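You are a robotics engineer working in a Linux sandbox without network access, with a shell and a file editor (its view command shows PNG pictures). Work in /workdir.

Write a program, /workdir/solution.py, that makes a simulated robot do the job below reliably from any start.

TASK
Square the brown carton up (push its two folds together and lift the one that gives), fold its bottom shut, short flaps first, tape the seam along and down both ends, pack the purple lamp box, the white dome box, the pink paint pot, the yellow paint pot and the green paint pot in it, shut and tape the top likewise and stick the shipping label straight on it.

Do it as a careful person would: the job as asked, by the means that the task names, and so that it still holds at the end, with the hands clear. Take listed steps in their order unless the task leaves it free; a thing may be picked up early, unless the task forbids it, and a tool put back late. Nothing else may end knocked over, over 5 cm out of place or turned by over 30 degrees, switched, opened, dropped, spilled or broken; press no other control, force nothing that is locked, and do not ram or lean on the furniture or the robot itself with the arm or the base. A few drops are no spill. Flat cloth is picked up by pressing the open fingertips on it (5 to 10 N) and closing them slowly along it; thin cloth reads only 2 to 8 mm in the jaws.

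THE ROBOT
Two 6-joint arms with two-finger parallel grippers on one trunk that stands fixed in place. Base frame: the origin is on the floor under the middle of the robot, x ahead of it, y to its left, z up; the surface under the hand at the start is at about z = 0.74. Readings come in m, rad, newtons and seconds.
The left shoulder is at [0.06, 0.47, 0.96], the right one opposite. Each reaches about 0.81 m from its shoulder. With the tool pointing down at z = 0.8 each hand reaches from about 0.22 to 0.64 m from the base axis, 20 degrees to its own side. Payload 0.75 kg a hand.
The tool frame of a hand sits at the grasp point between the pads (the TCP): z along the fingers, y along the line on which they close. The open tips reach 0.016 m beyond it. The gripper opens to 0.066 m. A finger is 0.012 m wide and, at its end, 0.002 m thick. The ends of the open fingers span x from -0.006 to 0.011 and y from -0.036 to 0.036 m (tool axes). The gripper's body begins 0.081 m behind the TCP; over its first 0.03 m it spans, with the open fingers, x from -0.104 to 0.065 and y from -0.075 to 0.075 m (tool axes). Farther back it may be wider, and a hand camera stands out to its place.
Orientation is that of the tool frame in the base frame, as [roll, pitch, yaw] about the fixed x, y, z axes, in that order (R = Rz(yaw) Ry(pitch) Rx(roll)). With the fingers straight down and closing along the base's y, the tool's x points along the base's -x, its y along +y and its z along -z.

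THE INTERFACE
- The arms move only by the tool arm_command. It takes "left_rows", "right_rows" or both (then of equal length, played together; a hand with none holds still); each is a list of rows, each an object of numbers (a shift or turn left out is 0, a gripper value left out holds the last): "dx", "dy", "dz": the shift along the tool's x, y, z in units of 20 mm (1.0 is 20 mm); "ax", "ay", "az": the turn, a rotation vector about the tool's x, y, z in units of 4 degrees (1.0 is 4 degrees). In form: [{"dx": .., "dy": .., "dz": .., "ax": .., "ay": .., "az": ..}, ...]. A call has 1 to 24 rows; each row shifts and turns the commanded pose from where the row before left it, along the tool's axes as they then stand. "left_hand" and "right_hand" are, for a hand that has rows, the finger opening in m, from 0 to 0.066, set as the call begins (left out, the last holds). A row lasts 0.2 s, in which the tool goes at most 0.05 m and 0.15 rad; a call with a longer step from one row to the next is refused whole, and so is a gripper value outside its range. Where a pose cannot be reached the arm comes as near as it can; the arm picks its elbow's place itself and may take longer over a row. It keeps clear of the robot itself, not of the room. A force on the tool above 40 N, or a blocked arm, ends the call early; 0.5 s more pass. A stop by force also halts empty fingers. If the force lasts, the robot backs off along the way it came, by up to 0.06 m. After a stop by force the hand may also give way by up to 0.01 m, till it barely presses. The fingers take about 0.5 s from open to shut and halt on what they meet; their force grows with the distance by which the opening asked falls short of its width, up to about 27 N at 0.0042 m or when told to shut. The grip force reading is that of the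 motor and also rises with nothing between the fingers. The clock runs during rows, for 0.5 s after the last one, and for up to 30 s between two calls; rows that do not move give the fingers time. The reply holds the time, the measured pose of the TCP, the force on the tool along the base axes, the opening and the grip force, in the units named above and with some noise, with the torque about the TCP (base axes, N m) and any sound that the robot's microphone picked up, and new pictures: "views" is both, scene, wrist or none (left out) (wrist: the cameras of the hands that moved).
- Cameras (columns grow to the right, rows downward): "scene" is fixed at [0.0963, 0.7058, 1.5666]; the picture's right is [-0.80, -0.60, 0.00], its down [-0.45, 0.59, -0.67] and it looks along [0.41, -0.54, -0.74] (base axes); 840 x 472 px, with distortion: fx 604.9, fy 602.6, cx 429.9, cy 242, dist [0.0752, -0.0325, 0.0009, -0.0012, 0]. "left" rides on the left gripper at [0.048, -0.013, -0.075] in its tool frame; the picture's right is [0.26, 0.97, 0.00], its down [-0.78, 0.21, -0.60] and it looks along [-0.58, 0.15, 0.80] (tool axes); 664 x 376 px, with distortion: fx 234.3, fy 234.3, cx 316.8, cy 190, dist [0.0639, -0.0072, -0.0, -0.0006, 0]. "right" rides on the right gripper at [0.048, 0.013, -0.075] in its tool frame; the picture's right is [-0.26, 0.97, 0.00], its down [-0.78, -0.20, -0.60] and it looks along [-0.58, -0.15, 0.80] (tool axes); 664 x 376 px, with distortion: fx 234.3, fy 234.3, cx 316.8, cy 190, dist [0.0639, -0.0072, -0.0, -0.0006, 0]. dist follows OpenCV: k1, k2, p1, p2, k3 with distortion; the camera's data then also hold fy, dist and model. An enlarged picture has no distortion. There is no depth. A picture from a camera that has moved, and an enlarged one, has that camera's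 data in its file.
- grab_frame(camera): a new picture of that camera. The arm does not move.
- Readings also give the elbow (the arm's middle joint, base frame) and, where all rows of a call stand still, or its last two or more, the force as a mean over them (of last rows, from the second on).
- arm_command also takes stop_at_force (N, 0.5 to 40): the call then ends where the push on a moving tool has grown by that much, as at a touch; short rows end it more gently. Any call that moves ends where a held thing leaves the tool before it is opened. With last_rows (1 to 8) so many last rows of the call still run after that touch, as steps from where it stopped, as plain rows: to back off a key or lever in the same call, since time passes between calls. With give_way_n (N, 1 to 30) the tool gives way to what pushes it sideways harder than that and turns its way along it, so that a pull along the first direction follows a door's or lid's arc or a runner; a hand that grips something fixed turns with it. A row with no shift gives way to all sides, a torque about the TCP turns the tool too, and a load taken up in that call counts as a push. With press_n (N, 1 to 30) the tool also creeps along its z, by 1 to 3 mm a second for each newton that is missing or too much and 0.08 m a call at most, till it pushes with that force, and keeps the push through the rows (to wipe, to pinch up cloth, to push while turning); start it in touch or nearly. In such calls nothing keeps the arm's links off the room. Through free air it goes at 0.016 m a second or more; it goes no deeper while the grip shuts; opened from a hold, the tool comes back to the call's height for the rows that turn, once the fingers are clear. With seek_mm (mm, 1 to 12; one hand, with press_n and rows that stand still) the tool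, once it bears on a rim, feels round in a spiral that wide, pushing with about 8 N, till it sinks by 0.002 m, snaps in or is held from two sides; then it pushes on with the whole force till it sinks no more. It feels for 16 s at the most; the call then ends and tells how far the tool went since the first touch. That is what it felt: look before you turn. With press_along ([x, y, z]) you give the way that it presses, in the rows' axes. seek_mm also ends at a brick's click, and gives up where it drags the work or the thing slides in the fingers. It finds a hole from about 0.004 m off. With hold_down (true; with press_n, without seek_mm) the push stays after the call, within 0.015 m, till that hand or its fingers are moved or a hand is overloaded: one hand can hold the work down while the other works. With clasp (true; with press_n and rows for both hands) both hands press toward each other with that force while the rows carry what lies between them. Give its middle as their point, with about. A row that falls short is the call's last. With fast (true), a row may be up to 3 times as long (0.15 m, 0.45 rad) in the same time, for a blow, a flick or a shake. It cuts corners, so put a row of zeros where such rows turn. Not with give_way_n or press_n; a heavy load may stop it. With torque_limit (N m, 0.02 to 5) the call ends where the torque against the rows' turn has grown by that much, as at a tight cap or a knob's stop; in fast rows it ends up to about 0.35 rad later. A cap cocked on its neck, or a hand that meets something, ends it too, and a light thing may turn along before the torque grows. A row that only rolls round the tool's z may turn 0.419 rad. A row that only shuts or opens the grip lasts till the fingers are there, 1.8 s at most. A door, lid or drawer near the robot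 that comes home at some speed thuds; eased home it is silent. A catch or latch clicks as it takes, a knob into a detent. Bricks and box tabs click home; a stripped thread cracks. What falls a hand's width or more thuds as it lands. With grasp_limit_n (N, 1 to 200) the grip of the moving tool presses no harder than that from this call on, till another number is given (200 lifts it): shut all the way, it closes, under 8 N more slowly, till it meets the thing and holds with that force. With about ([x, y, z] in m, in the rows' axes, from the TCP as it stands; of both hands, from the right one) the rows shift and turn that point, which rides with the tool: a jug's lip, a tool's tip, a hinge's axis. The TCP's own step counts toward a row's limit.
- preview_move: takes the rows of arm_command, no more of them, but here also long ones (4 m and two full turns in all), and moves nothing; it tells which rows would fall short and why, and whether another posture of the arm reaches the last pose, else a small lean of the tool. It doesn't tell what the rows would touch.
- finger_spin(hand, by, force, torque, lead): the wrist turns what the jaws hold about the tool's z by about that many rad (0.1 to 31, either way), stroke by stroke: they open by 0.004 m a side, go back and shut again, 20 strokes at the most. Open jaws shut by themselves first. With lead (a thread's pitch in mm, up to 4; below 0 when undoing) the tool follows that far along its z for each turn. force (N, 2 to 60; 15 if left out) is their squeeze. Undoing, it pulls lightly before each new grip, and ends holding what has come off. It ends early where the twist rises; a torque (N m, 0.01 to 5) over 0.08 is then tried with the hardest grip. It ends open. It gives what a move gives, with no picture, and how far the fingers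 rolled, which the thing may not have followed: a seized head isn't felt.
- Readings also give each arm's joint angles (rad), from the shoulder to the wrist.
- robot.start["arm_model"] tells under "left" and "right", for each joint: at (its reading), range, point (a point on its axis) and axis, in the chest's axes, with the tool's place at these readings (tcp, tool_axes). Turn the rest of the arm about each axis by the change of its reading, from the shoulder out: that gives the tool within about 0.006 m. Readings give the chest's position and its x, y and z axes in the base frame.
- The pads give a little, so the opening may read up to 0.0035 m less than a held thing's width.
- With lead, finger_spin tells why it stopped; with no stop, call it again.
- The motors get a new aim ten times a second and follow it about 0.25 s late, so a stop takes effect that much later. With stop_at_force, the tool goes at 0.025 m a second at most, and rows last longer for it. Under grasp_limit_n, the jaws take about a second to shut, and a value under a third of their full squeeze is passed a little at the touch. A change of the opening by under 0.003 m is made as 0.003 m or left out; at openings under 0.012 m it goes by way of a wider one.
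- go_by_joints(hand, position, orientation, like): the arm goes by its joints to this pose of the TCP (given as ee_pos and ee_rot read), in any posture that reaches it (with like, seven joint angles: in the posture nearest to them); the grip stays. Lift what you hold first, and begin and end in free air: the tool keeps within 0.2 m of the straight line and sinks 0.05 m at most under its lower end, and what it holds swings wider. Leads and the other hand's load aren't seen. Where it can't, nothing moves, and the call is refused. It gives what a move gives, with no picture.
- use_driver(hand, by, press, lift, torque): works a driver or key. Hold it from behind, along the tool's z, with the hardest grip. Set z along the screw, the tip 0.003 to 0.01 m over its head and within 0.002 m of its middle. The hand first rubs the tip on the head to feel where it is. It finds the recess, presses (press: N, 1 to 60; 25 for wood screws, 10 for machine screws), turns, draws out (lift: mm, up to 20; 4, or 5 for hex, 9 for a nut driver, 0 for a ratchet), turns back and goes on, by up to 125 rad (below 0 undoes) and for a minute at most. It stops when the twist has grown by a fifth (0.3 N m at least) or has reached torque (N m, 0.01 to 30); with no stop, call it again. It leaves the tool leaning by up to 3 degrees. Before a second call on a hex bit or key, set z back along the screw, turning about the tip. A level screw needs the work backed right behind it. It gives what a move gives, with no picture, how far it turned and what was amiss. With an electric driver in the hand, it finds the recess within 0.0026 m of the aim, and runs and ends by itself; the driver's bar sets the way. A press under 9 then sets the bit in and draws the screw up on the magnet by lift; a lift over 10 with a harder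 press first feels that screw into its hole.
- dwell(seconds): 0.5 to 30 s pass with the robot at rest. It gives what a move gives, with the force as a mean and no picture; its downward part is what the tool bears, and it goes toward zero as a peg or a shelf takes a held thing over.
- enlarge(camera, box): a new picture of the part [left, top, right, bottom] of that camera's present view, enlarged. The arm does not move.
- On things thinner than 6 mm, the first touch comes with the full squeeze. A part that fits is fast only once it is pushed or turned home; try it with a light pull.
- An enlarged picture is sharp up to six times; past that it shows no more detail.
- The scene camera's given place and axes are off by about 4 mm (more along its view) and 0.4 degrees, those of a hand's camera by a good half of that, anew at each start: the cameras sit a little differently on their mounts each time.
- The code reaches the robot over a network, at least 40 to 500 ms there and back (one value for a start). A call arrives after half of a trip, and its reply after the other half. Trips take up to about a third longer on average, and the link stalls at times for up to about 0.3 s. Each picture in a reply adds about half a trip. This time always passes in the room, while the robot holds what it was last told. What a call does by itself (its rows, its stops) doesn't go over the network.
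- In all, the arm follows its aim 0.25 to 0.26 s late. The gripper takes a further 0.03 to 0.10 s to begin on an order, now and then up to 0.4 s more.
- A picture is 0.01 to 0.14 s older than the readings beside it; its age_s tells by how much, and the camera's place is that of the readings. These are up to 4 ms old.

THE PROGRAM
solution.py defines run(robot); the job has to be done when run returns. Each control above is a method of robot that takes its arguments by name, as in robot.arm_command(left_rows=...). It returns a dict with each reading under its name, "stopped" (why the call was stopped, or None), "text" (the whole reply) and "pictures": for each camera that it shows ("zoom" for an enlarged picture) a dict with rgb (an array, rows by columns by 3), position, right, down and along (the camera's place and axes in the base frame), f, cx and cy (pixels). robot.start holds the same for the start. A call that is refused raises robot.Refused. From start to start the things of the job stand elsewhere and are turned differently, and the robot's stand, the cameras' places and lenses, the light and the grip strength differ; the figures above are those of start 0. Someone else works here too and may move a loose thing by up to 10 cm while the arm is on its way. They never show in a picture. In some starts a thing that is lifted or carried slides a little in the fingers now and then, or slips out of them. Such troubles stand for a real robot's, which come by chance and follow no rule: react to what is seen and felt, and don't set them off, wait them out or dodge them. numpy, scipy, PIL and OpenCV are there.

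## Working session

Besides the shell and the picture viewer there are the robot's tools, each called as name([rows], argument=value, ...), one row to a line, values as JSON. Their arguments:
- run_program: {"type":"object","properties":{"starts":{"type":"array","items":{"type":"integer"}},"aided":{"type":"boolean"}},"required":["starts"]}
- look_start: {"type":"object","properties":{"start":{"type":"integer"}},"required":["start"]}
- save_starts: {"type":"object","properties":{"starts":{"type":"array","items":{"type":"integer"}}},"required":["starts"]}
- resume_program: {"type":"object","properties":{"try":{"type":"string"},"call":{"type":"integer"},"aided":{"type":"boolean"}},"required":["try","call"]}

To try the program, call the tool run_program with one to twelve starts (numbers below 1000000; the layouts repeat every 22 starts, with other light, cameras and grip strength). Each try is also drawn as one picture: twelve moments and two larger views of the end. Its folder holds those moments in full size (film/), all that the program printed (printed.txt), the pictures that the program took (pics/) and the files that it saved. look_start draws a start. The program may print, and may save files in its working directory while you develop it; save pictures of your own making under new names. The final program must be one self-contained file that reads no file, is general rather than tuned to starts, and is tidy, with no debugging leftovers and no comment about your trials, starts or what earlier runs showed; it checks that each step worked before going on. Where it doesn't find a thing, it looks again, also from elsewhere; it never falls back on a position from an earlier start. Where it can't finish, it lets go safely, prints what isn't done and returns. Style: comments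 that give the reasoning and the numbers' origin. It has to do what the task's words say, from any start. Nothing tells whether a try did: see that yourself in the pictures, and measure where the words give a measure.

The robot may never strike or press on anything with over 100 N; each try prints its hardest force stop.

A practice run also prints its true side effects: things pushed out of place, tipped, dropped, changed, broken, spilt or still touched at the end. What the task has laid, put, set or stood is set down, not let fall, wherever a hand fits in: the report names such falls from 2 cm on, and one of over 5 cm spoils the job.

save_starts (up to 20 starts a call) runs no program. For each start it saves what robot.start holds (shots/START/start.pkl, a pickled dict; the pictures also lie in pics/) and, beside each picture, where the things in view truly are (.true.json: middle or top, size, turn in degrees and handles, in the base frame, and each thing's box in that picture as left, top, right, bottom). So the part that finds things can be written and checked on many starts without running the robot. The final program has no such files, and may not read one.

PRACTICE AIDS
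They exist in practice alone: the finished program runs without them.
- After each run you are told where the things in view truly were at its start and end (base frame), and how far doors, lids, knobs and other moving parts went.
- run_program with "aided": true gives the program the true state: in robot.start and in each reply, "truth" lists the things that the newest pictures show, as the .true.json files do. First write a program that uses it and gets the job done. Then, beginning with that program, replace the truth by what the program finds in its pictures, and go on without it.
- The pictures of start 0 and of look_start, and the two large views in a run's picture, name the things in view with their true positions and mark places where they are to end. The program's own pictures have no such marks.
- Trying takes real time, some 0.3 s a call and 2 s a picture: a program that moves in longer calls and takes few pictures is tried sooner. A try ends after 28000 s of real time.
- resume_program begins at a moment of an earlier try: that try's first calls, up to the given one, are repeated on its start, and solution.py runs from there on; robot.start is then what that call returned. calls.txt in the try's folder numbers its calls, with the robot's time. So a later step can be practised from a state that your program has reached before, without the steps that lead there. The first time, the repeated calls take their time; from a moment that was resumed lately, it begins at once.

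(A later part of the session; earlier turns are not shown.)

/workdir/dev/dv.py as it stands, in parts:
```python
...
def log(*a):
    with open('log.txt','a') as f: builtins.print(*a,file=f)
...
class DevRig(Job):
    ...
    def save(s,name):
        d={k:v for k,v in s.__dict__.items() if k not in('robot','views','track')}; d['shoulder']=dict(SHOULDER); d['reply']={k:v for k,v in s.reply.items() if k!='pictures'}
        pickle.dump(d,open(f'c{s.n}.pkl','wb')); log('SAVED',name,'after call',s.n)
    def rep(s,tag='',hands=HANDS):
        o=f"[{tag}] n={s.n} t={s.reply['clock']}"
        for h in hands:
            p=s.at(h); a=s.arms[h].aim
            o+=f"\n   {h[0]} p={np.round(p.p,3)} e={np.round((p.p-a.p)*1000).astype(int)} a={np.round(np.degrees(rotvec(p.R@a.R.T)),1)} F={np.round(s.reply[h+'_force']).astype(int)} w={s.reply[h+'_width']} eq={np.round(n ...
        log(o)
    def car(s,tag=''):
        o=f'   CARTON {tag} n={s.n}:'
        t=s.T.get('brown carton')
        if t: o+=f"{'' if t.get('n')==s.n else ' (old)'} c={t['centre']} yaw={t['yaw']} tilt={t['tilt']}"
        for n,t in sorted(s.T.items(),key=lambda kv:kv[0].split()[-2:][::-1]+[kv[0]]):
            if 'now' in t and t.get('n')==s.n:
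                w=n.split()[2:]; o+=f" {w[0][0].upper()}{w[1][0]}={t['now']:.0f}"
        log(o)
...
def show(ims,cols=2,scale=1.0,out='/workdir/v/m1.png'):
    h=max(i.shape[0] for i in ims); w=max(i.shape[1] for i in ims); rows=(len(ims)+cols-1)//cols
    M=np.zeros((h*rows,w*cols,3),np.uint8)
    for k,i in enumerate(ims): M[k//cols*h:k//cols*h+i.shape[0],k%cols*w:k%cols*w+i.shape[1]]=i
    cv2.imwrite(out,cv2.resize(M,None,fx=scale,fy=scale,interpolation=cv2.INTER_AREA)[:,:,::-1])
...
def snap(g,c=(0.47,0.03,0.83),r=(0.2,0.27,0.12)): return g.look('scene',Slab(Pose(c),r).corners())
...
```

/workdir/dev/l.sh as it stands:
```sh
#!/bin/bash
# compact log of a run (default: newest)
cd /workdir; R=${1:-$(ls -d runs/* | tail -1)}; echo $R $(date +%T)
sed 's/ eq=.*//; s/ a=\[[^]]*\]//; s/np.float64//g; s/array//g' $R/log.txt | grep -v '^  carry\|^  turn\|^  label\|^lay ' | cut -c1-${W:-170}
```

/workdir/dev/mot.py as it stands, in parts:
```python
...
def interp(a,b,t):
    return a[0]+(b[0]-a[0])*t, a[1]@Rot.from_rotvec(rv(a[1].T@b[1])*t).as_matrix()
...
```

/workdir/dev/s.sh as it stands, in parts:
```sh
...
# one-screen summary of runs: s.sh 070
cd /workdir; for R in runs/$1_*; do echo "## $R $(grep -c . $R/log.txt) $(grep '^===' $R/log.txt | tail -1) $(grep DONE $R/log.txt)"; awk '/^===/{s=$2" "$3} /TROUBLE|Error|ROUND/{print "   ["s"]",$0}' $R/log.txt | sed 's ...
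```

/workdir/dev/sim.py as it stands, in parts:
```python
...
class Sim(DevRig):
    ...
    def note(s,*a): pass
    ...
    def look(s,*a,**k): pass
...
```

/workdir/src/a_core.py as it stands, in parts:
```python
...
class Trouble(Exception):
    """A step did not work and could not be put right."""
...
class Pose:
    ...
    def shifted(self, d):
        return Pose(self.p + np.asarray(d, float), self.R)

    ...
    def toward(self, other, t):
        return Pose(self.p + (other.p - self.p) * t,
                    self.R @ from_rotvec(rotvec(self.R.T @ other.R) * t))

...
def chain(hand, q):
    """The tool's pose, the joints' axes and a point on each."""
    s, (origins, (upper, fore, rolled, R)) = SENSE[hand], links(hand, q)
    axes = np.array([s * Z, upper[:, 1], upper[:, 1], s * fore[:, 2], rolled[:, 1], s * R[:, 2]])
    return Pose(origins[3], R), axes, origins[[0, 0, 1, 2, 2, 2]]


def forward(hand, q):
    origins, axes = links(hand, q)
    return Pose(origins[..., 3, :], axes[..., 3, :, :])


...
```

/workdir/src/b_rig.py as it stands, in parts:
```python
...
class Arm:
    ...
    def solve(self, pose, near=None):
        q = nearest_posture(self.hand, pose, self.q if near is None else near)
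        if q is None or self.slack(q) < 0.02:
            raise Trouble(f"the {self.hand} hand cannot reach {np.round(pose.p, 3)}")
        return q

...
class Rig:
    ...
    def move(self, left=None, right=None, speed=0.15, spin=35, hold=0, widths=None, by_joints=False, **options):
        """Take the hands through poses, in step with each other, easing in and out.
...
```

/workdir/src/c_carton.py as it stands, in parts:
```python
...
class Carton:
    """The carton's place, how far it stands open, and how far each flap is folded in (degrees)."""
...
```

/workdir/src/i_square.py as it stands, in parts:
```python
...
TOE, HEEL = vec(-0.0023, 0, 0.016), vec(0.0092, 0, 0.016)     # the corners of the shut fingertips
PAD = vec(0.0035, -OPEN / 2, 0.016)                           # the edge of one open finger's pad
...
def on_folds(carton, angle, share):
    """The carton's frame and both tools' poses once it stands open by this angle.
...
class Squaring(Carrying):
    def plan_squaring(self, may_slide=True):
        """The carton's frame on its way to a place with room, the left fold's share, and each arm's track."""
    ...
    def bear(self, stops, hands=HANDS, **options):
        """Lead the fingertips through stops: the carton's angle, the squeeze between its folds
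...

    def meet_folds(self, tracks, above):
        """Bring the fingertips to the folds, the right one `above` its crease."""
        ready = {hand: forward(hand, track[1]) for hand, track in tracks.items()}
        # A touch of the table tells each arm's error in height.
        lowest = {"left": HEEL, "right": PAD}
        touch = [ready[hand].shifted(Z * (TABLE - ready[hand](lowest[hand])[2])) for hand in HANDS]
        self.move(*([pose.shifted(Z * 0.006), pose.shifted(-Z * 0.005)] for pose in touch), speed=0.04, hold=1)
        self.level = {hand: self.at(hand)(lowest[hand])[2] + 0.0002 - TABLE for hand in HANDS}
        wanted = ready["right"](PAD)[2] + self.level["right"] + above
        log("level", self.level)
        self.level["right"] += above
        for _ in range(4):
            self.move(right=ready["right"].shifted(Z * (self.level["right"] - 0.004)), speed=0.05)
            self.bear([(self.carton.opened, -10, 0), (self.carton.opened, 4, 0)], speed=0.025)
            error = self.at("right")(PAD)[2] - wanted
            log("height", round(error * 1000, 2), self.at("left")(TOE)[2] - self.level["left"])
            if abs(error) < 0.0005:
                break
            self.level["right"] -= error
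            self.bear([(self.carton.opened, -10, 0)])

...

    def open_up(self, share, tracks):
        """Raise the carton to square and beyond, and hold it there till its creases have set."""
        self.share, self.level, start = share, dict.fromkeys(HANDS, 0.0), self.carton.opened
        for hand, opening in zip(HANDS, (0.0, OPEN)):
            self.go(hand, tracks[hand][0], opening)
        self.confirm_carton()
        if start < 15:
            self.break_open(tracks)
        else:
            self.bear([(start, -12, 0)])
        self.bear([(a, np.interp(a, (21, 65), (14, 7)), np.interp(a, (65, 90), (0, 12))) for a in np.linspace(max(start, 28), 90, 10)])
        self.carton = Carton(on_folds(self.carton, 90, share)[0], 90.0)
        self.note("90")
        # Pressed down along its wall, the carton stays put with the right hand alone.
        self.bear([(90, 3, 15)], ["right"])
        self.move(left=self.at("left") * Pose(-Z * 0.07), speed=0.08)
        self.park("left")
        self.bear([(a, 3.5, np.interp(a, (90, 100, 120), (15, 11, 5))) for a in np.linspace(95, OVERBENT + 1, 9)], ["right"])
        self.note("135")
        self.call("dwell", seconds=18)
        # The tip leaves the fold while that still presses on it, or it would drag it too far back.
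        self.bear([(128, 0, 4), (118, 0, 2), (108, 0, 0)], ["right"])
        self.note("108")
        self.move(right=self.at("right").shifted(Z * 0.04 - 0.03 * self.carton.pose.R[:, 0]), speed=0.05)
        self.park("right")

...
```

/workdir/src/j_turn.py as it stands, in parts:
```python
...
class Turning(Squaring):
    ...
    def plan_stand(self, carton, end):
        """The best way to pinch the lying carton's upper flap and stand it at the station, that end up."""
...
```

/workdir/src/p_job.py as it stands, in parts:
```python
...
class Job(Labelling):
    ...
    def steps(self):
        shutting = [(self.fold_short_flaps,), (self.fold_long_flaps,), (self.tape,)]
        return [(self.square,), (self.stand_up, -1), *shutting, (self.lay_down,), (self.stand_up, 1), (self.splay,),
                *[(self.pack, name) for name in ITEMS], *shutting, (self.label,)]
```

```bash
cd /workdir && tail -22 runs/070_start11/log.txt | grep -v '\^\|~' | cut -c1-400; grep -h "Refused" runs/*/log.txt | cut -c1-250 | sort | uniq -c | head; W=200 dev/l.sh runs/070_start2 | grep -v "^   [lr] p=\|CARTON" | head -40
```

```text
  File "/workdir/src/g_cell.py", line 95, in go
    self.travel(hand, way, speed=speed, spin=spin, widths={hand: opening})
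  File "/workdir/src/b_rig.py", line 151, in travel
    self.jump(hand, between_ends)
  File "/workdir/src/b_rig.py", line 113, in jump
    self.call("go_by_joints", hand=hand, position=target.p.tolist(), like=like.tolist(),
              orientation=Rotation.from_matrix(target.R).as_euler("xyz").tolist())
  File "/workdir/dev/dv.py", line 22, in call
    r=Rig.call(s,name,**a); s.n+=1
  File "/workdir/src/b_rig.py", line 89, in call
    reply = getattr(self.robot, name)(**arguments)
Refused: it found no way there; nothing moved

      1 Refused('row 1 steps farther than a row can; nothing moved')
      1 Refused: it found no way there; nothing moved
runs/070_start2 11:49:40
ties [4, 8, 5, 10] 0.27380132063026824 [0.84 0.68 0.71 0.77 0.73 0.54 0.82 0.74 0.59 0.78 0.61 0.54 0.73]
ties 0.17851941961962453 [-0.0023  0.003  -0.0039 -0.0153  0.0014  0.0043 -0.0006 -0.0018  0.0001 -0.0007  0.0017  0.0021 -0.0021 -0.0008 -0.0004  0.0089 -0.0007  0.0009 -0.0075 -0.0321  0.0895 -0.000
 -0.0001 -0.0008  0.0014 -0.0025  0.0004  0.0007 -0.0017  0.0008  0.0051 -0.005  -0.0022 -0.0006 -0.0036  0.007   0.0089]
bias [0.0024 0.0028 0.    ] 0.2338973300215887
=== 0 square n 25 clock 68.3
   SAW n=26 misfit=0.006 moved=0 mid=[ 0.386 -0.068  0.747] open=2.0  | err=[ 0.7 -0.  -0. ] [0.  0.  0.5] true open=2 
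   ROUND yellow 28 moved None true [2. 2. 0.]
SAVED square_0_0 after call 28
squaring 0.045 0.075 7.0 0.7 3.0843410253976997
clear lamp [ 0.312  -0.3427  0.756 ] [ 0.2939 -0.38    0.756 ] 0.16578628414944244
   SAW lamp 30 [0.2 1.7 0. ] err (([3.8, 0.2, 0. ]), (-0.2))
   HELD lamp gripped n=35/35 w=0.0354 in tool=[ 8. -3. 17.] tilt=0 yaw=-107.0
   HELD lamp lifted n=36/36 w=0.0354 in tool=[ 8. -2. 16.] tilt=2 yaw=-107.0
   HELD lamp over n=37/37 w=0.0354 in tool=[ 9. -3. 17.] tilt=2 yaw=-91.0
   HELD lamp placed n=40/40 w=0.0354 in tool=[ 9. -3. 17.] tilt=1 yaw=-90.0 deck=[-287.  -12.   93.]
clear green [0.3793 0.2082 0.76  ] [0.3089 0.35   0.76  ] 0.6331775369511128
   SAW green 45 [ 0.  -0.5  0. ] err (([-0.1, -1.1,  0. ]), (4.9))
   HELD green gripped n=50/50 w=0.0464 in tool=[ 3.  2. 22.] tilt=0 yaw=-167.0
   HELD green lifted n=51/51 w=0.0464 in tool=[ 4.  2. 22.] tilt=1 yaw=-167.0
   HELD green over n=52/52 w=0.0464 in tool=[ 2.  2. 22.] tilt=0 yaw=-145.0
   HELD green placed n=57/57 w=0.0464 in tool=[ 2.  1. 22.] tilt=1 yaw=-145.0 deck=[426. -17. -51.]
SAVED cleared after call 59
   SAW n=62 misfit=0.007 moved=1 mid=[ 0.387 -0.067  0.747] open=2.0  | err=[ 1.2  0.  -0. ] [ 0.  -0.   0.2] true open=2 
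   SAW n=66 misfit=0.008 moved=1 mid=[0.432 0.008 0.747] open=2.0  | err=[ 1.2 -0.  -0. ] [0. 0. 0.] true open=2 
squaring 0.0 0.0 0.0 1.0 1.8527344527017462
SAVED flat after call 66
   SAW n=72 misfit=0.008 moved=0 mid=[0.431 0.008 0.747] open=2.0  | err=[ 0.9  0.1 -0. ] [0.  0.  0.1] true open=2 
level {'left': (0.0005329100613079563), 'right': (0.00046154385581642643)}
height 1.03 0.7444675359674937
height -2.96 0.7441821072089337
height 3.13 0.7441176046812191
height -0.44 0.7440874813887016
[lifted] n=86 t=215.2
nearer 0.006273803058874261
[21] n=87 t=217.6
   call 88 stopped in row 12 (left hand): the force on the tool passed its limit at 40 N (the readings are from after the stop); the commanded pose is now the measured one ['stops so far: 1, the harde
   call 89 None ['stops so far: 1, the hardest at 40 N']
   call 90 None ['stops so far: 1, the hardest at 40 N']
TROUBLE 90 a move was stopped (stopped in row 12 (left hand): the force on the tool passed its limit at 40 N (the readings are from after the stop); the commanded pose is now the measured one) square:
```

```bash
cd /workdir && W=250 dev/l.sh runs/070_start2 | sed -n '/^\[lifted/,$p' | grep -v "^  File\|^    " | sed 's/(the readings.*//; s/stopped in row/row/' | cut -c1-190 | head -60; grep -A2 "^\[trouble\|^\[21" runs/070_start2/log.txt | grep " l p" | sed 's/.* a=/a=/'; ls runs/070_start2/film
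```

```text
[lifted] n=86 t=215.2
   l p=[0.372 0.212 0.759] e=[-2 13 -7] F=[-2 14 -1] w=0.0
   r p=[ 0.476 -0.164  0.793] e=[ 13 -27  -4] F=[ 10 -13  -2] w=0.0662
   CARTON  n=86: c=[0.406, 0.087, 0.743] yaw=-75.0 tilt=0 Bb=0 Fb=0 Lb=0 Rb=0 Bt=0 Lt=0 Bw=172 Lw=8
nearer 0.006273803058874261
[21] n=87 t=217.6
   l p=[0.376 0.205 0.759] e=[-1  8 -4] F=[-8 12  7] w=0.0
   r p=[ 0.478 -0.165  0.832] e=[  8 -14  -1] F=[ 9 -6 -1] w=0.0659
   CARTON  n=87: c=[0.41, 0.08, 0.743] yaw=-75.0 tilt=0 Bb=0 Fb=0 Lb=0 Rb=0 Bt=0 Lt=0 Bw=159 Lw=21
   call 88 row 12 (left hand): the force on the tool passed its limit at 40 N 
   call 89 None ['stops so far: 1, the hardest at 40 N']
   call 90 None ['stops so far: 1, the hardest at 40 N']
TROUBLE 90 a move was stopped (row 12 (left hand): the force on the tool passed its limit at 40 N 
[trouble] n=90 t=222.8
   l p=[0.394 0.147 0.759] e=[1 0 0] F=[-3  4  4] w=0.0003
   r p=[ 0.481 -0.176  0.919] e=[ 0 -1 -1] F=[-4 -4  0] w=0.0659
   CARTON  n=90: c=[0.427, 0.018, 0.744] yaw=-76.0 tilt=0 Bb=0 Fb=0 Lb=0 Rb=0 Bt=0 Lt=0 Bw=126 Lw=54
   call 91 None ['stops so far: 1, the hardest at 40 N']
   call 92 None ['stops so far: 1, the hardest at 40 N']
   call 93 None ['stops so far: 1, the hardest at 40 N']
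   call 94 None ['stops so far: 1, the hardest at 40 N']
   call 95 None ['stops so far: 1, the hardest at 40 N']
   call 96 None ['stops so far: 1, the hardest at 40 N']
   call 97 None ['stops so far: 1, the hardest at 40 N']
   call 98 None ['stops so far: 1, the hardest at 40 N']
   SAW n=99 misfit=0.003 moved=75 mid=[ 0.464 -0.061  0.747] open=2.0  | err=[ 16.4  -8.9 -17.5] [-0.1 -0.1  2.4] true open=14 
   ROUND yellow 101 moved None true [2. 2. 0.]
SAVED square_0_1 after call 101
squaring -0.045 0.105 0.0 1.0 2.9970435407382072
SAVED cleared after call 101
   call 102 None ['stops so far: 1, the hardest at 40 N']
   call 103 None ['stops so far: 1, the hardest at 40 N']
   SAW n=104 misfit=0.003 moved=5 mid=[ 0.46  -0.058  0.747] open=2.0  | err=[ 12.6  -5.8 -17.3] [0.  0.  3.4] true open=14 
   call 105 None ['stops so far: 1, the hardest at 40 N']
   call 106 None ['stops so far: 1, the hardest at 40 N']
   call 107 None ['stops so far: 1, the hardest at 40 N']
   SAW n=108 misfit=0.009 moved=12 mid=[0.407 0.048 0.747] open=2.0  | err=[ 0.5  0.3 -0. ] [ 0.  -0.   0.1] true open=2 
squaring 0.0 0.0 0.0 1.0 1.733794685196382
SAVED flat after call 108
   call 109 None ['stops so far: 1, the hardest at 40 N']
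   call 110 None ['stops so far: 1, the hardest at 40 N']
   call 111 None ['stops so far: 1, the hardest at 40 N']
   call 112 None ['stops so far: 1, the hardest at 40 N']
   SAW n=113 misfit=0.007 moved=0 mid=[0.407 0.048 0.747] open=2.0  | err=[ 0.3  0.4 -0. ] [ 0.  -0.   0.3] true open=2 
   call 114 row 12 (left hand): the force on the tool passed its limit at 40 N 
   call 115 None ['stops so far: 2, the hardest at 40 N']
   call 116 None ['stops so far: 2, the hardest at 40 N']
TROUBLE 116 a move was stopped (row 12 (left hand): the force on the tool passed its limit at 40 N 
[trouble] n=116 t=281.8
   l p=[0.355 0.27  0.758] e=[0 0 0] F=[-6  1  6] w=0.0
   r p=[ 0.454 -0.138  0.766] e=[0 0 0] F=[0 0 4] w=0.0656
   CARTON  n=116: c=[0.384, 0.127, 0.742] yaw=-77.0 tilt=0 Bb=0 Lb=0 Rb=0 Bt=0 Ft=0 Lt=-0 Bw=178 Lw=2
   call 117 None ['stops so far: 2, the hardest at 40 N']
   call 118 None ['stops so far: 2, the hardest at 40 N']
   call 119 None ['stops so far: 2, the hardest at 40 N']
   call 120 None ['stops so far: 2, the hardest at 40 N']
   call 121 None ['stops so far: 2, the hardest at 40 N']
   call 122 None ['stops so far: 2, the hardest at 40 N']
   call 123 None ['stops so far: 2, the hardest at 40 N']
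   call 124 None ['stops so far: 2, the hardest at 40 N']
a=[0.6 0.5 0.3] F=[-8 12  7] w=0.0 eq=[-0.9  0.2  0.6 -0.5 -0.1 -0.2] q=[ 0.54  0.49  2.13 -2.05 -0.37  1.36]
a=[-0.1 -0.2 -0.1] F=[-3  4  4] w=0.0003 eq=[-0.1  0.   0.   0.3  0.  -0.5] q=[ 0.6   0.58  2.02 -1.68 -0.4   1.07]
a=[0.1 0.  0. ] F=[-6  1  6] w=0.0 eq=[ 0.   0.   0.  -0.4  0.1  0.4] q=[ 0.41  0.41  2.3  -2.04 -0.37  1.18]
a=[0.2 0.  0.1] F=[-5  5  8] w=0.0003 eq=[ 0.1  0.   0.  -0.4  0.2  0.5] q=[ 0.41  0.41  2.3  -2.03 -0.37  1.18]
00_0s.png
01_12s.png
02_32s.png
03_50s.png
04_99s.png
05_122s.png
06_145s.png
07_173s.png
08_205s.png
09_251s.png
10_298s.png
11_332s.png
```

```bash
cd /workdir && cat > dev/t_fr.py <<'EOF'
import sys; sys.path.insert(0,'/workdir/dev')
from dv import *
def recs(p):
    f=open(p,'rb'); out=[]
    while True:
        try: out+=pickle.load(f)
        except EOFError: return out
def Jinv(h,q):
    P,ax,pt=chain(h,q); J=np.r_[np.cross(ax,P.p-pt).T,ax.T]; return J
# implied joint torques from the readings in free moves
rows=[]
for r in ('070_start2','070_start11','070_start14','070_start0'):
    for h,_,read,aim,drive,w,F,T,n in recs(f'runs/{r}/rec.pkl'):
        if n<26: J=Jinv(h,read); rows.append(np.r_[J.T@np.r_[F,T],drive])
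rows=np.array(rows); print('torque rms',rows[:,:6].std(0),'max',np.abs(rows[:,:6]).max(0),'slope',[(rows[:,k]*rows[:,6+k]).mean().round(2) for k in range(6)])
fr=np.percentile(np.abs(rows[:,:6]),95,axis=0); print(fr)
import itertools
S=np.array(list(itertools.product((-1,1),repeat=6)))
def worst(h,q): return np.linalg.norm((np.linalg.solve(Jinv(h,q).T,(S*fr).T))[:3],axis=0).max()
for q in ([0.41,0.41,2.3,-2.04,-0.37,1.18],[0.6,0.58,2.02,-1.68,-0.4,1.07],[0.54,0.49,2.13,-2.05,-0.37,1.36]): print(worst('left',np.array(q)))
for r in ('070_start2','070_start11','070_start14'):
    R=recs(f'runs/{r}/rec.pkl'); print(r,[(n,h[0],round(worst(h,read)),round(np.linalg.norm(F)),round(read[4],2)) for h,_,read,aim,drive,w,F,T,n in R if np.linalg.norm(F)>17][:25])
EOF
python3 dev/t_fr.py | sed 's/np.float64//g'; grep -h "passed its limit" runs/070_start2/log.txt | grep call | cut -c1-60
```

```text
torque rms [0.3631 0.384  1.2956 0.1473 0.8041 0.0258] max [1.142  1.4334 2.5201 0.5309 2.0154 0.0864] slope [(-0.12), (0.02), (-1.15), (0.01), (0.54), (-0.01)]
[0.9012 0.9225 2.1789 0.3058 1.4954 0.0556]
14.109141719274998
14.121896831852215
14.573138102962474
070_start2 [(73, 'l', 15, 33, (-0.36)), (74, 'l', 15, 37, (-0.36)), (78, 'l', 15, 18, (-0.36))]
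070_start11 [(59, 'l', 17, 21, (-0.71)), (133, 'l', 18, 17, (0.73)), (134, 'l', 18, 17, (0.73)), (136, 'l', 18, 18, (0.73)), (137, 'l', 18, 17, (0.73)), (138, 'l', 18, 19, (0.73)), (139, 'l', 18, 18, (0.73)), (140, 'l', 18, 19, (0.73)), (141, 'l', 18, 19, (0.73)), (142, 'l', 18, 19, (0.73)), (143, 'l', 18, 18, (0.73)), (144, 'l', 18, 18, (0.73)), (145, 'l', 18, 19, (0.73)), (146, 'l', 18, 18, (0.73)), (147, 'l', 18, 20, (0.73)), (148, 'l', 18, 21, (0.73)), (149, 'l', 18, 22, (0.73)), (150, 'l', 18, 21, (0.73)), (151, 'l', 18, 18, (0.73)), (152, 'l', 18, 19, (0.73)), (153, 'l', 18, 18, (0.73)), (154, 'l', 18, 19, (0.73)), (155, 'l', 18, 19, (0.73)), (156, 'l', 18, 19, (0.73))]
070_start14 [(77, 'l', 16, 21, (0.43)), (78, 'l', 16, 22, (0.43))]
   call 88 stopped in row 12 (left hand): the force on the t
   call 114 stopped in row 12 (left hand): the force on the 
   call 133 stopped in row 12 (left hand): the force on the 
```

View /workdir/runs/070_start2/film/10_298s.png

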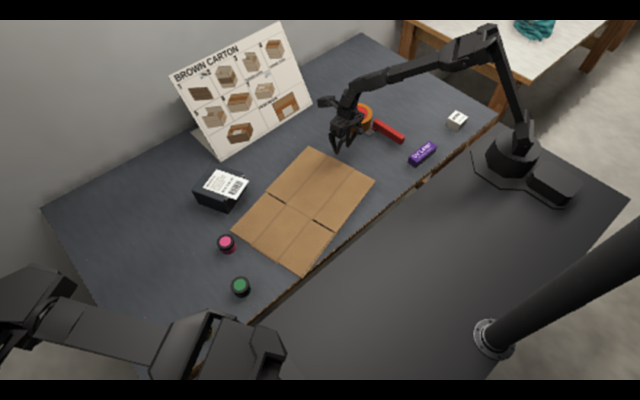

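```bash
cd /workdir && python3 - <<'EOF'
import re
p='src/i_square.py'; s=open(p).read()
a=s.index('    def meet_folds'); b=s.index('    def open_up')
s=s[:a]+'''    def feel_table(self, ready):
        """Each arm's error in height, from a touch of the table. Near its shoulder an arm is stiff, hence the small steps."""
        lowest, depths = {"left": HEEL, "right": PAD}, dict.fromkeys(HANDS, 0.0)
        level = {hand: ready[hand].shifted(Z * (TABLE - ready[hand](lowest[hand])[2])) for hand in HANDS}
        self.move(*(level[hand].shifted(Z * 0.006) for hand in HANDS), speed=0.06)
        for _ in range(5):
            self.move(*(level[hand].shifted(-Z * depths[hand]) for hand in HANDS), speed=0.03, hold=1)
            errors = {hand: self.at(hand)(lowest[hand])[2] - TABLE for hand in HANDS}
            log("feel", {hand: (round(depths[hand] * 1000, 1), round(errors[hand] * 1000, 1), self.reply[hand + "_force"]) for hand in HANDS})
            free = [hand for hand in HANDS if errors[hand] + depths[hand] < 0.0022]
            if not free:
                break
            depths.update({hand: max(depths[hand] + 0.001, 0.003 - errors[hand]) for hand in free})
        return errors

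    def meet_folds(self, tracks, above):
        """Bring the fingertips to the folds, the right one `above` its crease."""
        ready, flat = {hand: forward(hand, track[1]) for hand, track in tracks.items()}, self.carton.opened
        self.level = self.feel_table(ready)
        self.level["right"] += above
        wanted = ready["right"](PAD)[2] + self.level["right"]
        for again in range(4):
            if again:
                self.level["right"] -= 0.6 * error
                self.bear([(flat, -10, 0)])
            # Coming from below each time, the joints' friction errs alike each time.
            self.move(right=ready["right"].shifted(Z * (self.level["right"] - 0.004)), speed=0.05)
            self.bear([(flat, -10, 0), (flat, 4, 0)], speed=0.025)
            error = self.at("right")(PAD)[2] - wanted - 0.0003
            log("height", round(error * 1000, 2), self.at("left")(TOE)[2] - self.level["left"], self.reply["left_force"])
            if abs(error) < 0.001:
                break

    def break_open(self, tracks):
        """Push the folds together and lift the right one till it gives."""
        start = self.carton.opened
        for above, force in ((0, 24), (0.001, 26), (-0.001, 26), (0.002, 27), (0, 28)):
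            self.meet_folds(tracks, above)
            flat = self.bear([(start, 15, 0)], speed=0.025)
            log("flat", flat, self.reply["left_force"])
            if abs(flat - LONG - WIDE) > 0.012:
                raise Trouble("a fingertip missed its fold")
            self.bear([(start, force, 0), (8, force, 0)], speed=0.025, hold=2)
            self.note("lifted")
            # If it gave, its folds have come 6.6 mm nearer at 21 degrees; if not, it has only tilted.
            nearer = flat - self.bear([(14, force - 4, 0), (21, 15, 0)], speed=0.04)
            log("nearer", nearer)
            self.note("21")
            if 0.0035 < nearer < 0.012:
                return
            self.bear([(14, 12, 0), (start, 10, 0), (start, -12, 0)])
            if nearer > 0.012:
                break
        raise Trouble("the carton does not open")

'''+s[b:]
open(p,'w').write(s)
EOF
cat > solution.py <<'EOF'
import sys; sys.path.insert(0,'/workdir/dev')
from dv import *
@guarded
def run(robot):
    g=DevRig(robot,'/workdir/runs/070_start2/c66.pkl')
    way,share,tracks=g.plan_squaring(may_slide=False)
    g.share,g.level=share,dict.fromkeys(HANDS,0.0)
    for hand,opening in zip(HANDS,(0.0,OPEN)): g.go(hand,tracks[hand][0],opening)
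    g.break_open(tracks); g.save('21')
    for a in np.linspace(28,90,10):
        g.bear([(a, np.interp(a, (21, 65), (14, 7)), np.interp(a, (65, 90), (0, 12)))]); g.rep(round(a),['left']); g.car()
EOF
```

```text
(no output)
```

resume_program(try="070_start2", call=66, aided=true)

```text
start 2: the program ran to its end; ended at 226 s after 26 calls; force stops 0; side effects: parcel right is still touched; parcel back is still touched; parcel left is still touched; picture: runs/074_start2/film.png
truly, at the start (base frame, m): brown carton middle [0.37, 0.013, 0.742], turned -81.0 degrees; purple lamp box middle [0.306, -0.344, 0.756], turned -106.0 degrees; brown carton inside top [0.325, 0.006, 0.828], turned -81.0 degrees; white dome box middle [0.304, -0.583, 0.76], turned -85.0 degrees; pink paint pot middle [0.445, 0.306, 0.76], turned 92.0 degrees; yellow paint pot middle [0.284, 0.485, 0.76], turned -89.0 degrees; green paint pot middle [0.377, 0.206, 0.76], turned -167.0 degrees; shipping label middle [0.587, 0.2, 0.815], turned -65.0 degrees; brown carton left wall middle [0.364, 0.048, 0.749], turned to 2.0 degrees (shut 90.0, open 0.0); brown carton left top flap middle [0.453, 0.062, 0.749], turned to 0.0 degrees (shut 90.0, open 0.0); brown carton back bottom flap middle [0.304, -0.17, 0.752], turned to 0.0 degrees (shut 90.0, open 0.0); brown carton back wall middle [0.397, -0.155, 0.752], turned to 178.0 degrees (shut 90.0, open 0.0); brown carton left bottom flap middle [0.275, 0.033, 0.749], turned to 0.0 degrees (shut 90.0, open 0.0); brown carton front top flap middle [0.462, 0.028, 0.742], turned to 0.0 degrees (shut 90.0, open 0.0); brown carton front bottom flap middle [0.277, -0.002, 0.742], turned to 0.0 degrees (shut 90.0, open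 0.0); brown carton back top flap middle [0.489, -0.139, 0.752], turned to 0.0 degrees (shut 90.0, open 0.0)
truly, at the end (base frame, m): brown carton middle [0.453, -0.069, 0.745], turned -75.0 degrees; purple lamp box middle [0.288, -0.378, 0.756], turned -90.0 degrees; brown carton inside top [0.41, -0.084, 0.832], turned -75.0 degrees; white dome box middle [0.304, -0.583, 0.76], turned -85.0 degrees; pink paint pot middle [0.445, 0.306, 0.76], turned 92.0 degrees; yellow paint pot middle [0.284, 0.485, 0.76], turned -89.0 degrees; green paint pot middle [0.311, 0.349, 0.76], turned -145.0 degrees; shipping label middle [0.587, 0.2, 0.815], turned -65.0 degrees; brown carton left wall middle [0.421, 0.049, 0.836], turned to 92.6 degrees (shut 90.0, open 0.0); brown carton back wall middle [0.452, -0.067, 0.919], turned to 87.4 degrees (shut 90.0, open 0.0); brown carton left bottom flap middle [0.334, 0.026, 0.836], turned to 0.0 degrees (shut 90.0, open 0.0); brown carton right wall middle [0.484, -0.186, 0.829], turned to 92.6 degrees (shut 90.0, open 0.0); brown carton left top flap middle [0.508, 0.073, 0.836], turned to 0.0 degrees (shut 90.0, open 0.0); brown carton back bottom flap middle [0.361, -0.091, 0.919], turned to 0.0 degrees (shut 90.0, open 0.0); brown carton back top flap middle [0.543, -0.043, 0.919], turned to 0.0 degrees (shut 90.0, open 0.0); brown carton right bottom flap middle [0.397, -0.209, 0.828], turned to 0.0 degrees (shut 90.0, open 0.0)
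truly, parts that move: brown carton left wall turns from 90 (shut) to 0 (open) degrees: 2 at the start, 2 to 92.6 on the way, 92.6 at the end; brown carton left top flap turns from 90 (shut) to 0 (open) degrees: 0 at the start, 0 to 0 on the way, 0 at the end; brown carton back bottom flap turns from 90 (shut) to 0 (open) degrees: 0 at the start, 0 to 0 on the way, 0 at the end; brown carton back wall turns from 90 (shut) to 0 (open) degrees: 178 at the start, 87.4 to 178 on the way, 87.4 at the end; brown carton left bottom flap turns from 90 (shut) to 0 (open) degrees: 0 at the start, 0 to 0 on the way, 0 at the end; brown carton front top flap turns from 90 (shut) to 0 (open) degrees: 0 at the start, 0 to 0.1 on the way, 0.1 at the end; brown carton front bottom flap turns from 90 (shut) to 0 (open) degrees: 0 at the start, 0 to 0.1 on the way, 0.1 at the end; brown carton back top flap turns from 90 (shut) to 0 (open) degrees: 0 at the start, 0 to 0 on the way, 0 at the end
```

```bash
cd /workdir && R=$(ls -d runs/* | tail -1); sed 's/np.float64//g; s/Bb=.*Bw/Bw/; s/ w=[0-9.]*//' $R/log.txt | grep -v "^\[\|stops so far" | cut -c1-170
```

```text
squaring 0.0 0.0 0.0 1.0 1.8527344527017462
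feel {'left': (0.0, (-0.0), [-9.3, 9.6, 12.4]), 'right': (0.0, (0.1), [-0.8, -1.2, 4.6])}
feel {'left': ((3.0), (-0.1), [-12.2, 14.0, 23.6]), 'right': ((2.9), (0.2), [-2.2, -1.6, 6.1])}
height -2.1 0.7444986665045645 [-3.4, 6.4, 7.8]
height 0.68 0.7441626545989828 [-4.3, 5.6, 8.0]
flat 0.4072524612555469 [-2.4, 11.6, -2.9]
   l p=[0.373 0.212 0.759] e=[-2 13 -7] a=[1.2 0.8 0.6] F=[-1 15  1] eq=[-1.2  0.4  1.  -1.   0.2  0.1] q=[ 0.54  0.48  2.14 -2.17 -0.36  1.47]
   r p=[ 0.476 -0.164  0.794] e=[ 14 -26  -5] a=[-2.  -0.6 -1.1] F=[  9 -12  -2] eq=[-2.6  0.   0.5 -2.5  0.  -0.2] q=[ 0.49  0.74  1.41  0.45  0.97 -0.04]
   CARTON  n=81: c=[0.406, 0.087, 0.742] yaw=-75.0 tilt=0 Bw=172 Lw=8
nearer 0.006220296126888292
   l p=[0.376 0.206 0.759] e=[-1 10 -4] a=[0.8 0.9 0.6] F=[-8 13  6] eq=[-1.   0.1  0.6 -1.6 -0.2  1.2] q=[ 0.54  0.49  2.13 -2.07 -0.37  1.38]
   r p=[ 0.478 -0.164  0.833] e=[  7 -13  -3] a=[-1.2 -0.6 -0.7] F=[ 8 -5 -1] eq=[-1.2 -0.   0.1 -1.5 -0.1  0.1] q=[ 0.46  0.67  1.41  0.55  1.04 -0.1 ]
   CARTON  n=82: c=[0.409, 0.081, 0.743] yaw=-75.0 tilt=0 Bw=159 Lw=21
SAVED 21 after call 82
   l p=[0.38  0.198 0.759] e=[ 2  8 -2] a=[0.5 0.6 0.5] F=[-6 12  6] eq=[-1.   0.1  0.2 -1.4 -0.3  1. ] q=[ 0.54  0.5   2.12 -1.97 -0.38  1.29]
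   CARTON  n=83: c=[0.413, 0.072, 0.743] yaw=-75.0 tilt=0 Bw=152 Lw=28
   l p=[0.381 0.186 0.759] e=[ 0  5 -3] a=[0.5 0.4 0.5] F=[-5 12  8] eq=[-0.4  0.1  0.4 -0.3  0.2  0.3] q=[ 0.56  0.52  2.11 -1.87 -0.37  1.21]
   CARTON  n=84: c=[0.415, 0.06, 0.743] yaw=-75.0 tilt=1 Bw=144 Lw=36
   l p=[0.384 0.175 0.759] e=[ 0  4 -2] a=[0.4 0.3 0.2] F=[-4  8  4] eq=[-0.4  0.1  0.3 -0.4  0.1  0.2] q=[ 0.57  0.54  2.09 -1.8  -0.38  1.15]
   CARTON  n=85: c=[0.418, 0.048, 0.743] yaw=-75.0 tilt=1 Bw=137 Lw=43
   l p=[0.388 0.162 0.759] e=[ 0  4 -2] a=[0.4 0.4 0.2] F=[-4  6  3] eq=[-0.5  0.1  0.1 -1.2 -0.1  1. ] q=[ 0.58  0.56  2.06 -1.75 -0.39  1.12]
   CARTON  n=86: c=[0.422, 0.035, 0.743] yaw=-75.0 tilt=1 Bw=130 Lw=50
   l p=[0.393 0.148 0.759] e=[ 1  5 -1] a=[0.5 0.2 0.2] F=[-5 10  6] eq=[-0.5 -0.   0.1 -1.3  0.1  1. ] q=[ 0.6   0.58  2.02 -1.69 -0.39  1.08]
   CARTON  n=87: c=[0.427, 0.02, 0.744] yaw=-75.0 tilt=1 Bw=123 Lw=57
   l p=[0.399 0.132 0.758] e=[ 3  4 -1] a=[0.4 0.1 0.3] F=[-5 10  8] eq=[-0.5  0.1 -0.2 -1.3  0.1  1. ] q=[ 0.62  0.61  1.98 -1.64 -0.4   1.06]
   CARTON  n=88: c=[0.432, 0.003, 0.744] yaw=-75.0 tilt=1 Bw=117 Lw=63
   l p=[0.402 0.114 0.758] e=[ 1  3 -1] a=[0.4 0.2 0.4] F=[-4  8  6] eq=[-0.3 -0.1  0.1 -1.   0.2  1.1] q=[ 0.64  0.64  1.94 -1.55 -0.41  1.  ]
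   CARTON  n=89: c=[0.436, -0.015, 0.744] yaw=-75.0 tilt=1 Bw=110 Lw=70
   l p=[0.407 0.097 0.758] e=[ 2  4 -1] a=[ 0.4 -0.1  0.4] F=[-5  9  7] eq=[-0.3 -0.2  0.3 -0.3  0.4  0.1] q=[ 0.66  0.67  1.9  -1.44 -0.42  0.92]
   CARTON  n=90: c=[0.441, -0.033, 0.745] yaw=-75.0 tilt=1 Bw=103 Lw=77
   l p=[0.414 0.079 0.758] e=[ 3  5 -1] a=[ 0.4 -0.   0.5] F=[-6 11  6] eq=[-0.6 -0.1  0.2 -0.3  0.2  0.1] q=[ 0.67  0.71  1.85 -1.36 -0.44  0.86]
   CARTON  n=91: c=[0.447, -0.051, 0.745] yaw=-75.0 tilt=2 Bw=96 Lw=84
   l p=[0.419 0.061 0.757] e=[ 4  6 -1] a=[ 0.4 -0.   0.4] F=[-6 12  8] eq=[-0.7 -0.1  0.3 -0.5  0.1  0. ] q=[ 0.69  0.75  1.8  -1.29 -0.46  0.81]
   CARTON  n=92: c=[0.453, -0.069, 0.745] yaw=-75.0 tilt=2 Bw=87 Lw=93
```

```bash
cd /workdir && python3 - <<'EOF'
p='src/i_square.py'; s=open(p).read()
old=s[s.index('        self.bear([(a, np.interp(a, (21, 65)'):s.index('        self.carton = Carton(on_folds(self.carton, 90, share)')]
new='''        for angles in np.array_split(np.linspace(max(start, 28), 90, 10), 3):
            stops = [(a, np.interp(a, (21, 65), (14, 7)), np.interp(a, (65, 90), (0, 12))) for a in angles]
            try:
                self.bear(stops, speed=0.04)
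            except Trouble:           # the left tip has caught on the table
                self.level["left"] += 0.001
                self.bear(stops[-1:], speed=0.03)
            self.level["left"] += 0.0005
'''
s=s.replace(old,new); open(p,'w').write(s)
EOF
W=220 dev/l.sh runs/070_start14 | sed -n '/=== 1/,$p' | grep -v "^  File\|^    " | head -30; grep "  turn" runs/070_start14/log.txt | head -8; ls runs/070_start14/film; sed -n '101,110p' runs/070_start14/calls.txt
```

```text
=== 1 stand_up -1 n 98 clock 247.0
   SAW n=99 misfit=0.011 moved=0 mid=[ 0.454 -0.034  0.829] open=92.9  | err=[-0.4  0.5  0.6] [ 0.   0.2 -0.4] true open=94 
   ROUND lamp 101 moved None true [-1.  0.  0.]
SAVED stand_up-1_0_0 after call 101
stand left 6.020844990403156
route 0.009 3
   SAW n=103 misfit=0.014 moved=2 mid=[ 0.452 -0.033  0.829] open=93.2  | err=[ 0.3  1.5 -0.8] [-0.4  1.5  0.4] true open=94 
[pinched] n=105 t=262.1
   l p=[ 0.342 -0.083  0.917] e=[0 1 1] F=[-1  2  2] w=0.0
   r p=[ 0.227 -0.438  1.037] e=[-2 -3 -4] F=[3 1 0] w=0.066
   CARTON  n=105: c=[0.483, -0.03, 0.742] yaw=-74.0 tilt=0 Bb=2 Fb=1 Lb=-0 Rb=-0 Bt=0 Bw=100 Lw=80 Rw=80
[turned] n=107 t=268.8
   l p=[0.488 0.018 1.019] e=[1 2 1] F=[ 5 -7  1] w=0.0
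   r p=[ 0.227 -0.438  1.037] e=[-2 -3 -4] F=[1 1 0] w=0.066
   CARTON  n=107: c=[0.484, -0.03, 0.742] yaw=-74.0 tilt=0 Bb=2 Lb=-0 Bt=0 Lt=-0 Rt=-0 Bw=100 Lw=80 Rw=80
pinch 0.0
[down] n=108 t=270.2
   l p=[0.487 0.018 0.995] e=[ 0  2 -2] F=[-2  1  1] w=0.0
   r p=[ 0.227 -0.438  1.037] e=[-2 -3 -4] F=[2 0 0] w=0.066
   CARTON  n=108: c=[0.484, -0.03, 0.742] yaw=-74.0 tilt=0 Bb=2 Lb=-0 Bt=0 Lt=-0 Rt=-0 Bw=100 Lw=80 Rw=80
=== 2 fold_short_flaps n 110 clock 273.1
   SAW n=112 misfit=0.140 moved=97 mid=[ 0.494 -0.081  0.876] open=79.0 f-1=8 b-1=25 | err=[  7.2 -37.2  48.5] [-55.9  72.8  33.7] true open=80 0 2
TROUBLE 112 the carton is not as it should be look_round:227 see_carton:185
[trouble] n=112 t=276.5
   l p=[0.368 0.407 1.091] e=[ 0  1 -1] F=[ 5 -1  3] w=0.04
   r p=[ 0.227 -0.439  1.037] e=[-2 -3 -4] F=[2 0 0] w=0.066
   CARTON  n=112: c=[0.484, -0.03, 0.742] yaw=-74.0 tilt=0 Bb=2 Lb=-0 Rb=-0 Lt=-0 Lw=80
   SAW n=113 misfit=0.141 moved=96 mid=[ 0.494 -0.081  0.876] open=79.4 f-1=10 b-1=25 | err=[  6.5 -37.3  48.5] [-55.4  73.1  33.2] true open=80 0 2
TROUBLE 113 the carton is not as it should be look_round:227 see_carton:185
[trouble] n=113 t=276.5
  turn left ('back', -1) 6.12 1 [-0.0206 -0.      0.0707] [-0.766   0.     -0.6428]
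  turn left ('back', -1) 6.3 0.5 [-0.0206 -0.      0.0707] [-0.766   0.     -0.6428]
  turn left ('back', -1) 6.02 2 [-0.0206 -0.      0.0707] [-0.766   0.     -0.6428]
00_0s.png
01_17s.png
02_31s.png
03_48s.png
04_62s.png
05_108s.png
06_122s.png
07_147s.png
08_165s.png
09_198s.png
10_239s.png
11_278s.png
101 248.7 s enlarge
102 258.4 s arm_command
103 258.5 s enlarge
104 260.6 s arm_command
105 262.1 s arm_command
106 265.5 s arm_command
107 268.8 s arm_command
108 270.2 s arm_command
109 271.6 s arm_command
110 273.1 s arm_command
```

```bash
cd /workdir && cat > solution.py <<'EOF'
import sys; sys.path.insert(0,'/workdir/dev')
from dv import *
@guarded
def run(robot):
    g=DevRig(robot,'/workdir/runs/070_start14/c101.pkl')
    cost,track,hand,goal=g.plan_stand(g.carton,-1); log(np.round(track[:3],2))
    g.go(hand,track[0],0.04); g.note('ready'); V=[snap(g,(0.42,0,0.88),(0.12,0.18,0.1)),g.look(hand)]
    a,b=forward(hand,track[0]),forward(hand,track[1])
    for t in (0.33,0.66,1):
        g.move(**{hand:a.toward(b,t)},speed=0.08); g.note(t)
        if t>0.5: V+=[snap(g,(0.42,0,0.88),(0.12,0.18,0.1)),g.look(hand)]
    pickle.dump(V,open('V.pkl','wb'))
    show([cv2.resize(v.rgb,(560,380)) for v in V],2,1)
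EOF
```

```text
(no output)
```

resume_program(try="070_start14", call=101, aided=true)

```text
start 14: the program ran to its end; ended at 263 s after 10 calls; force stops 0; side effects: parcel back bottom is still touched; picture: runs/075_start14/film.png
truly, at the start (base frame, m): brown carton middle [0.461, -0.016, 0.742], turned -74.0 degrees; purple lamp box middle [0.374, -0.372, 0.756], turned 80.0 degrees; brown carton inside top [0.419, -0.029, 0.828], turned -74.0 degrees; white dome box middle [0.411, -0.52, 0.76], turned -127.0 degrees; pink paint pot middle [0.545, 0.371, 0.76], turned 33.0 degrees; yellow paint pot middle [0.477, 0.191, 0.76], turned -132.0 degrees; green paint pot middle [0.487, 0.466, 0.76], turned 47.0 degrees; shipping label middle [0.595, 0.208, 0.815], turned -90.0 degrees; brown carton left bottom flap middle [0.365, -0.007, 0.749], turned to 0.0 degrees (shut 90.0, open 0.0); brown carton left wall middle [0.451, 0.018, 0.749], turned to 2.0 degrees (shut 90.0, open 0.0); brown carton front bottom flap middle [0.371, -0.042, 0.742], turned to 0.0 degrees (shut 90.0, open 0.0); brown carton back bottom flap middle [0.419, -0.205, 0.752], turned to 0.0 degrees (shut 90.0, open 0.0); brown carton left top flap middle [0.538, 0.043, 0.749], turned to 0.0 degrees (shut 90.0, open 0.0); brown carton front top flap middle [0.551, 0.01, 0.742], turned to 0.0 degrees (shut 90.0, open 0.0); label feeder middle [0.621, 0.208, 0.777], turned -90.0 degrees; brown carton back wall middle [0.509, -0.179, 0.752], turned to 178.0 degrees (shut 90.0, open 0.0)
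truly, at the end (base frame, m): brown carton middle [0.481, -0.031, 0.742], turned -75.0 degrees; purple lamp box middle [0.374, -0.432, 0.756], turned 79.0 degrees; white dome box middle [0.411, -0.52, 0.76], turned -127.0 degrees; pink paint pot middle [0.545, 0.371, 0.76], turned 33.0 degrees; yellow paint pot middle [0.446, 0.307, 0.76], turned -121.0 degrees; green paint pot middle [0.487, 0.466, 0.76], turned 47.0 degrees; shipping label middle [0.595, 0.208, 0.815], turned -90.0 degrees; brown carton back bottom flap middle [0.399, -0.085, 0.904], turned to 11.0 degrees (shut 90.0, open 0.0); brown carton back wall middle [0.489, -0.062, 0.912], turned to 100.9 degrees (shut 90.0, open 0.0); brown carton left bottom flap middle [0.367, 0.049, 0.827], turned to -0.0 degrees (shut 90.0, open 0.0); brown carton right bottom flap middle [0.429, -0.187, 0.827], turned to -0.0 degrees (shut 90.0, open 0.0); brown carton front bottom flap middle [0.39, -0.055, 0.743], turned to 1.1 degrees (shut 90.0, open 0.0); brown carton left wall middle [0.454, 0.072, 0.827], turned to 79.1 degrees (shut 90.0, open 0.0); brown carton right wall middle [0.516, -0.164, 0.827], turned to 79.1 degrees (shut 90.0, open 0.0); brown carton back top flap middle [0.58, -0.038, 0.912], turned to 0.0 degrees (shut 90.0, open 0.0); brown carton left top flap middle [0.541, 0.095, 0.828], turned to -0.0 degrees (shut 90.0, open 0.0)
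truly, parts that move: brown carton left bottom flap turns from 90 (shut) to 0 (open) degrees: 0 at the start, 0 to 0 on the way, -0 at the end; brown carton left wall turns from 90 (shut) to 0 (open) degrees: 2 at the start, 2 to 135 on the way, 79.1 at the end; brown carton front bottom flap turns from 90 (shut) to 0 (open) degrees: 0 at the start, 0 to 1.6 on the way, 1.1 at the end; brown carton back bottom flap turns from 90 (shut) to 0 (open) degrees: 0 at the start, 0 to 12.5 on the way, 11 at the end; brown carton left top flap turns from 90 (shut) to 0 (open) degrees: 0 at the start, 0 to 0 on the way, -0 at the end; brown carton front top flap turns from 90 (shut) to 0 (open) degrees: 0 at the start, 0 to 0.1 on the way, 0.1 at the end; brown carton back wall turns from 90 (shut) to 0 (open) degrees: 178 at the start, 45 to 178 on the way, 100.9 at the end; brown carton back top flap turns from 90 (shut) to 0 (open) degrees: 0 at the start, 0 to 0 on the way, 0 at the end
```

```bash
cd /workdir && dev/l.sh | grep -v "^   r p"
```

```text
runs/075_start14 12:00:16
[[ 1.39  0.7   1.78 -2.22  1.13  1.06]
 [ 1.32  0.77  1.62 -2.26  1.03  1.01]
 [ 1.32  0.72  1.63 -2.24  1.01  0.98]]
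route 0.009 3
[ready] n=102 t=257.8
   l p=[ 0.298 -0.057  0.922] e=[-3  0  6] F=[-1 -1  5] w=0.0392
   CARTON  n=102: c=[0.457, -0.039, 0.743] yaw=-73.0 tilt=1 Bb=11 Fb=2 Lb=-0 Rb=-0 Bt=0 Bw=86 Lw=94 Rw=94
[0.33] n=105 t=259.4
   l p=[ 0.311 -0.067  0.922] e=[-3 -1  7] F=[-4  4  5] w=0.0392
   CARTON  n=105: c=[0.461, -0.039, 0.742] yaw=-75.0 tilt=0 Bb=12 Fb=1 Lb=-0 Rb=-0 Bt=0 Bw=92 Lw=88 Rw=88
[0.66] n=106 t=260.7
   l p=[ 0.325 -0.075  0.921] e=[-3  0  6] F=[-3  5  5] w=0.0392
   CARTON  n=106: c=[0.471, -0.036, 0.742] yaw=-75.0 tilt=0 Bb=12 Fb=1 Lb=-0 Rb=-0 Bt=0 Bw=96 Lw=84 Rw=84
[1] n=109 t=262.3
   l p=[ 0.338 -0.084  0.921] e=[-3  0  5] F=[-3  5  5] w=0.0392
   CARTON  n=109: c=[0.481, -0.031, 0.742] yaw=-75.0 tilt=0 Bb=11 Fb=1 Lb=-0 Rb=-0 Bt=0 Bw=101 Lw=79 Rw=79
```

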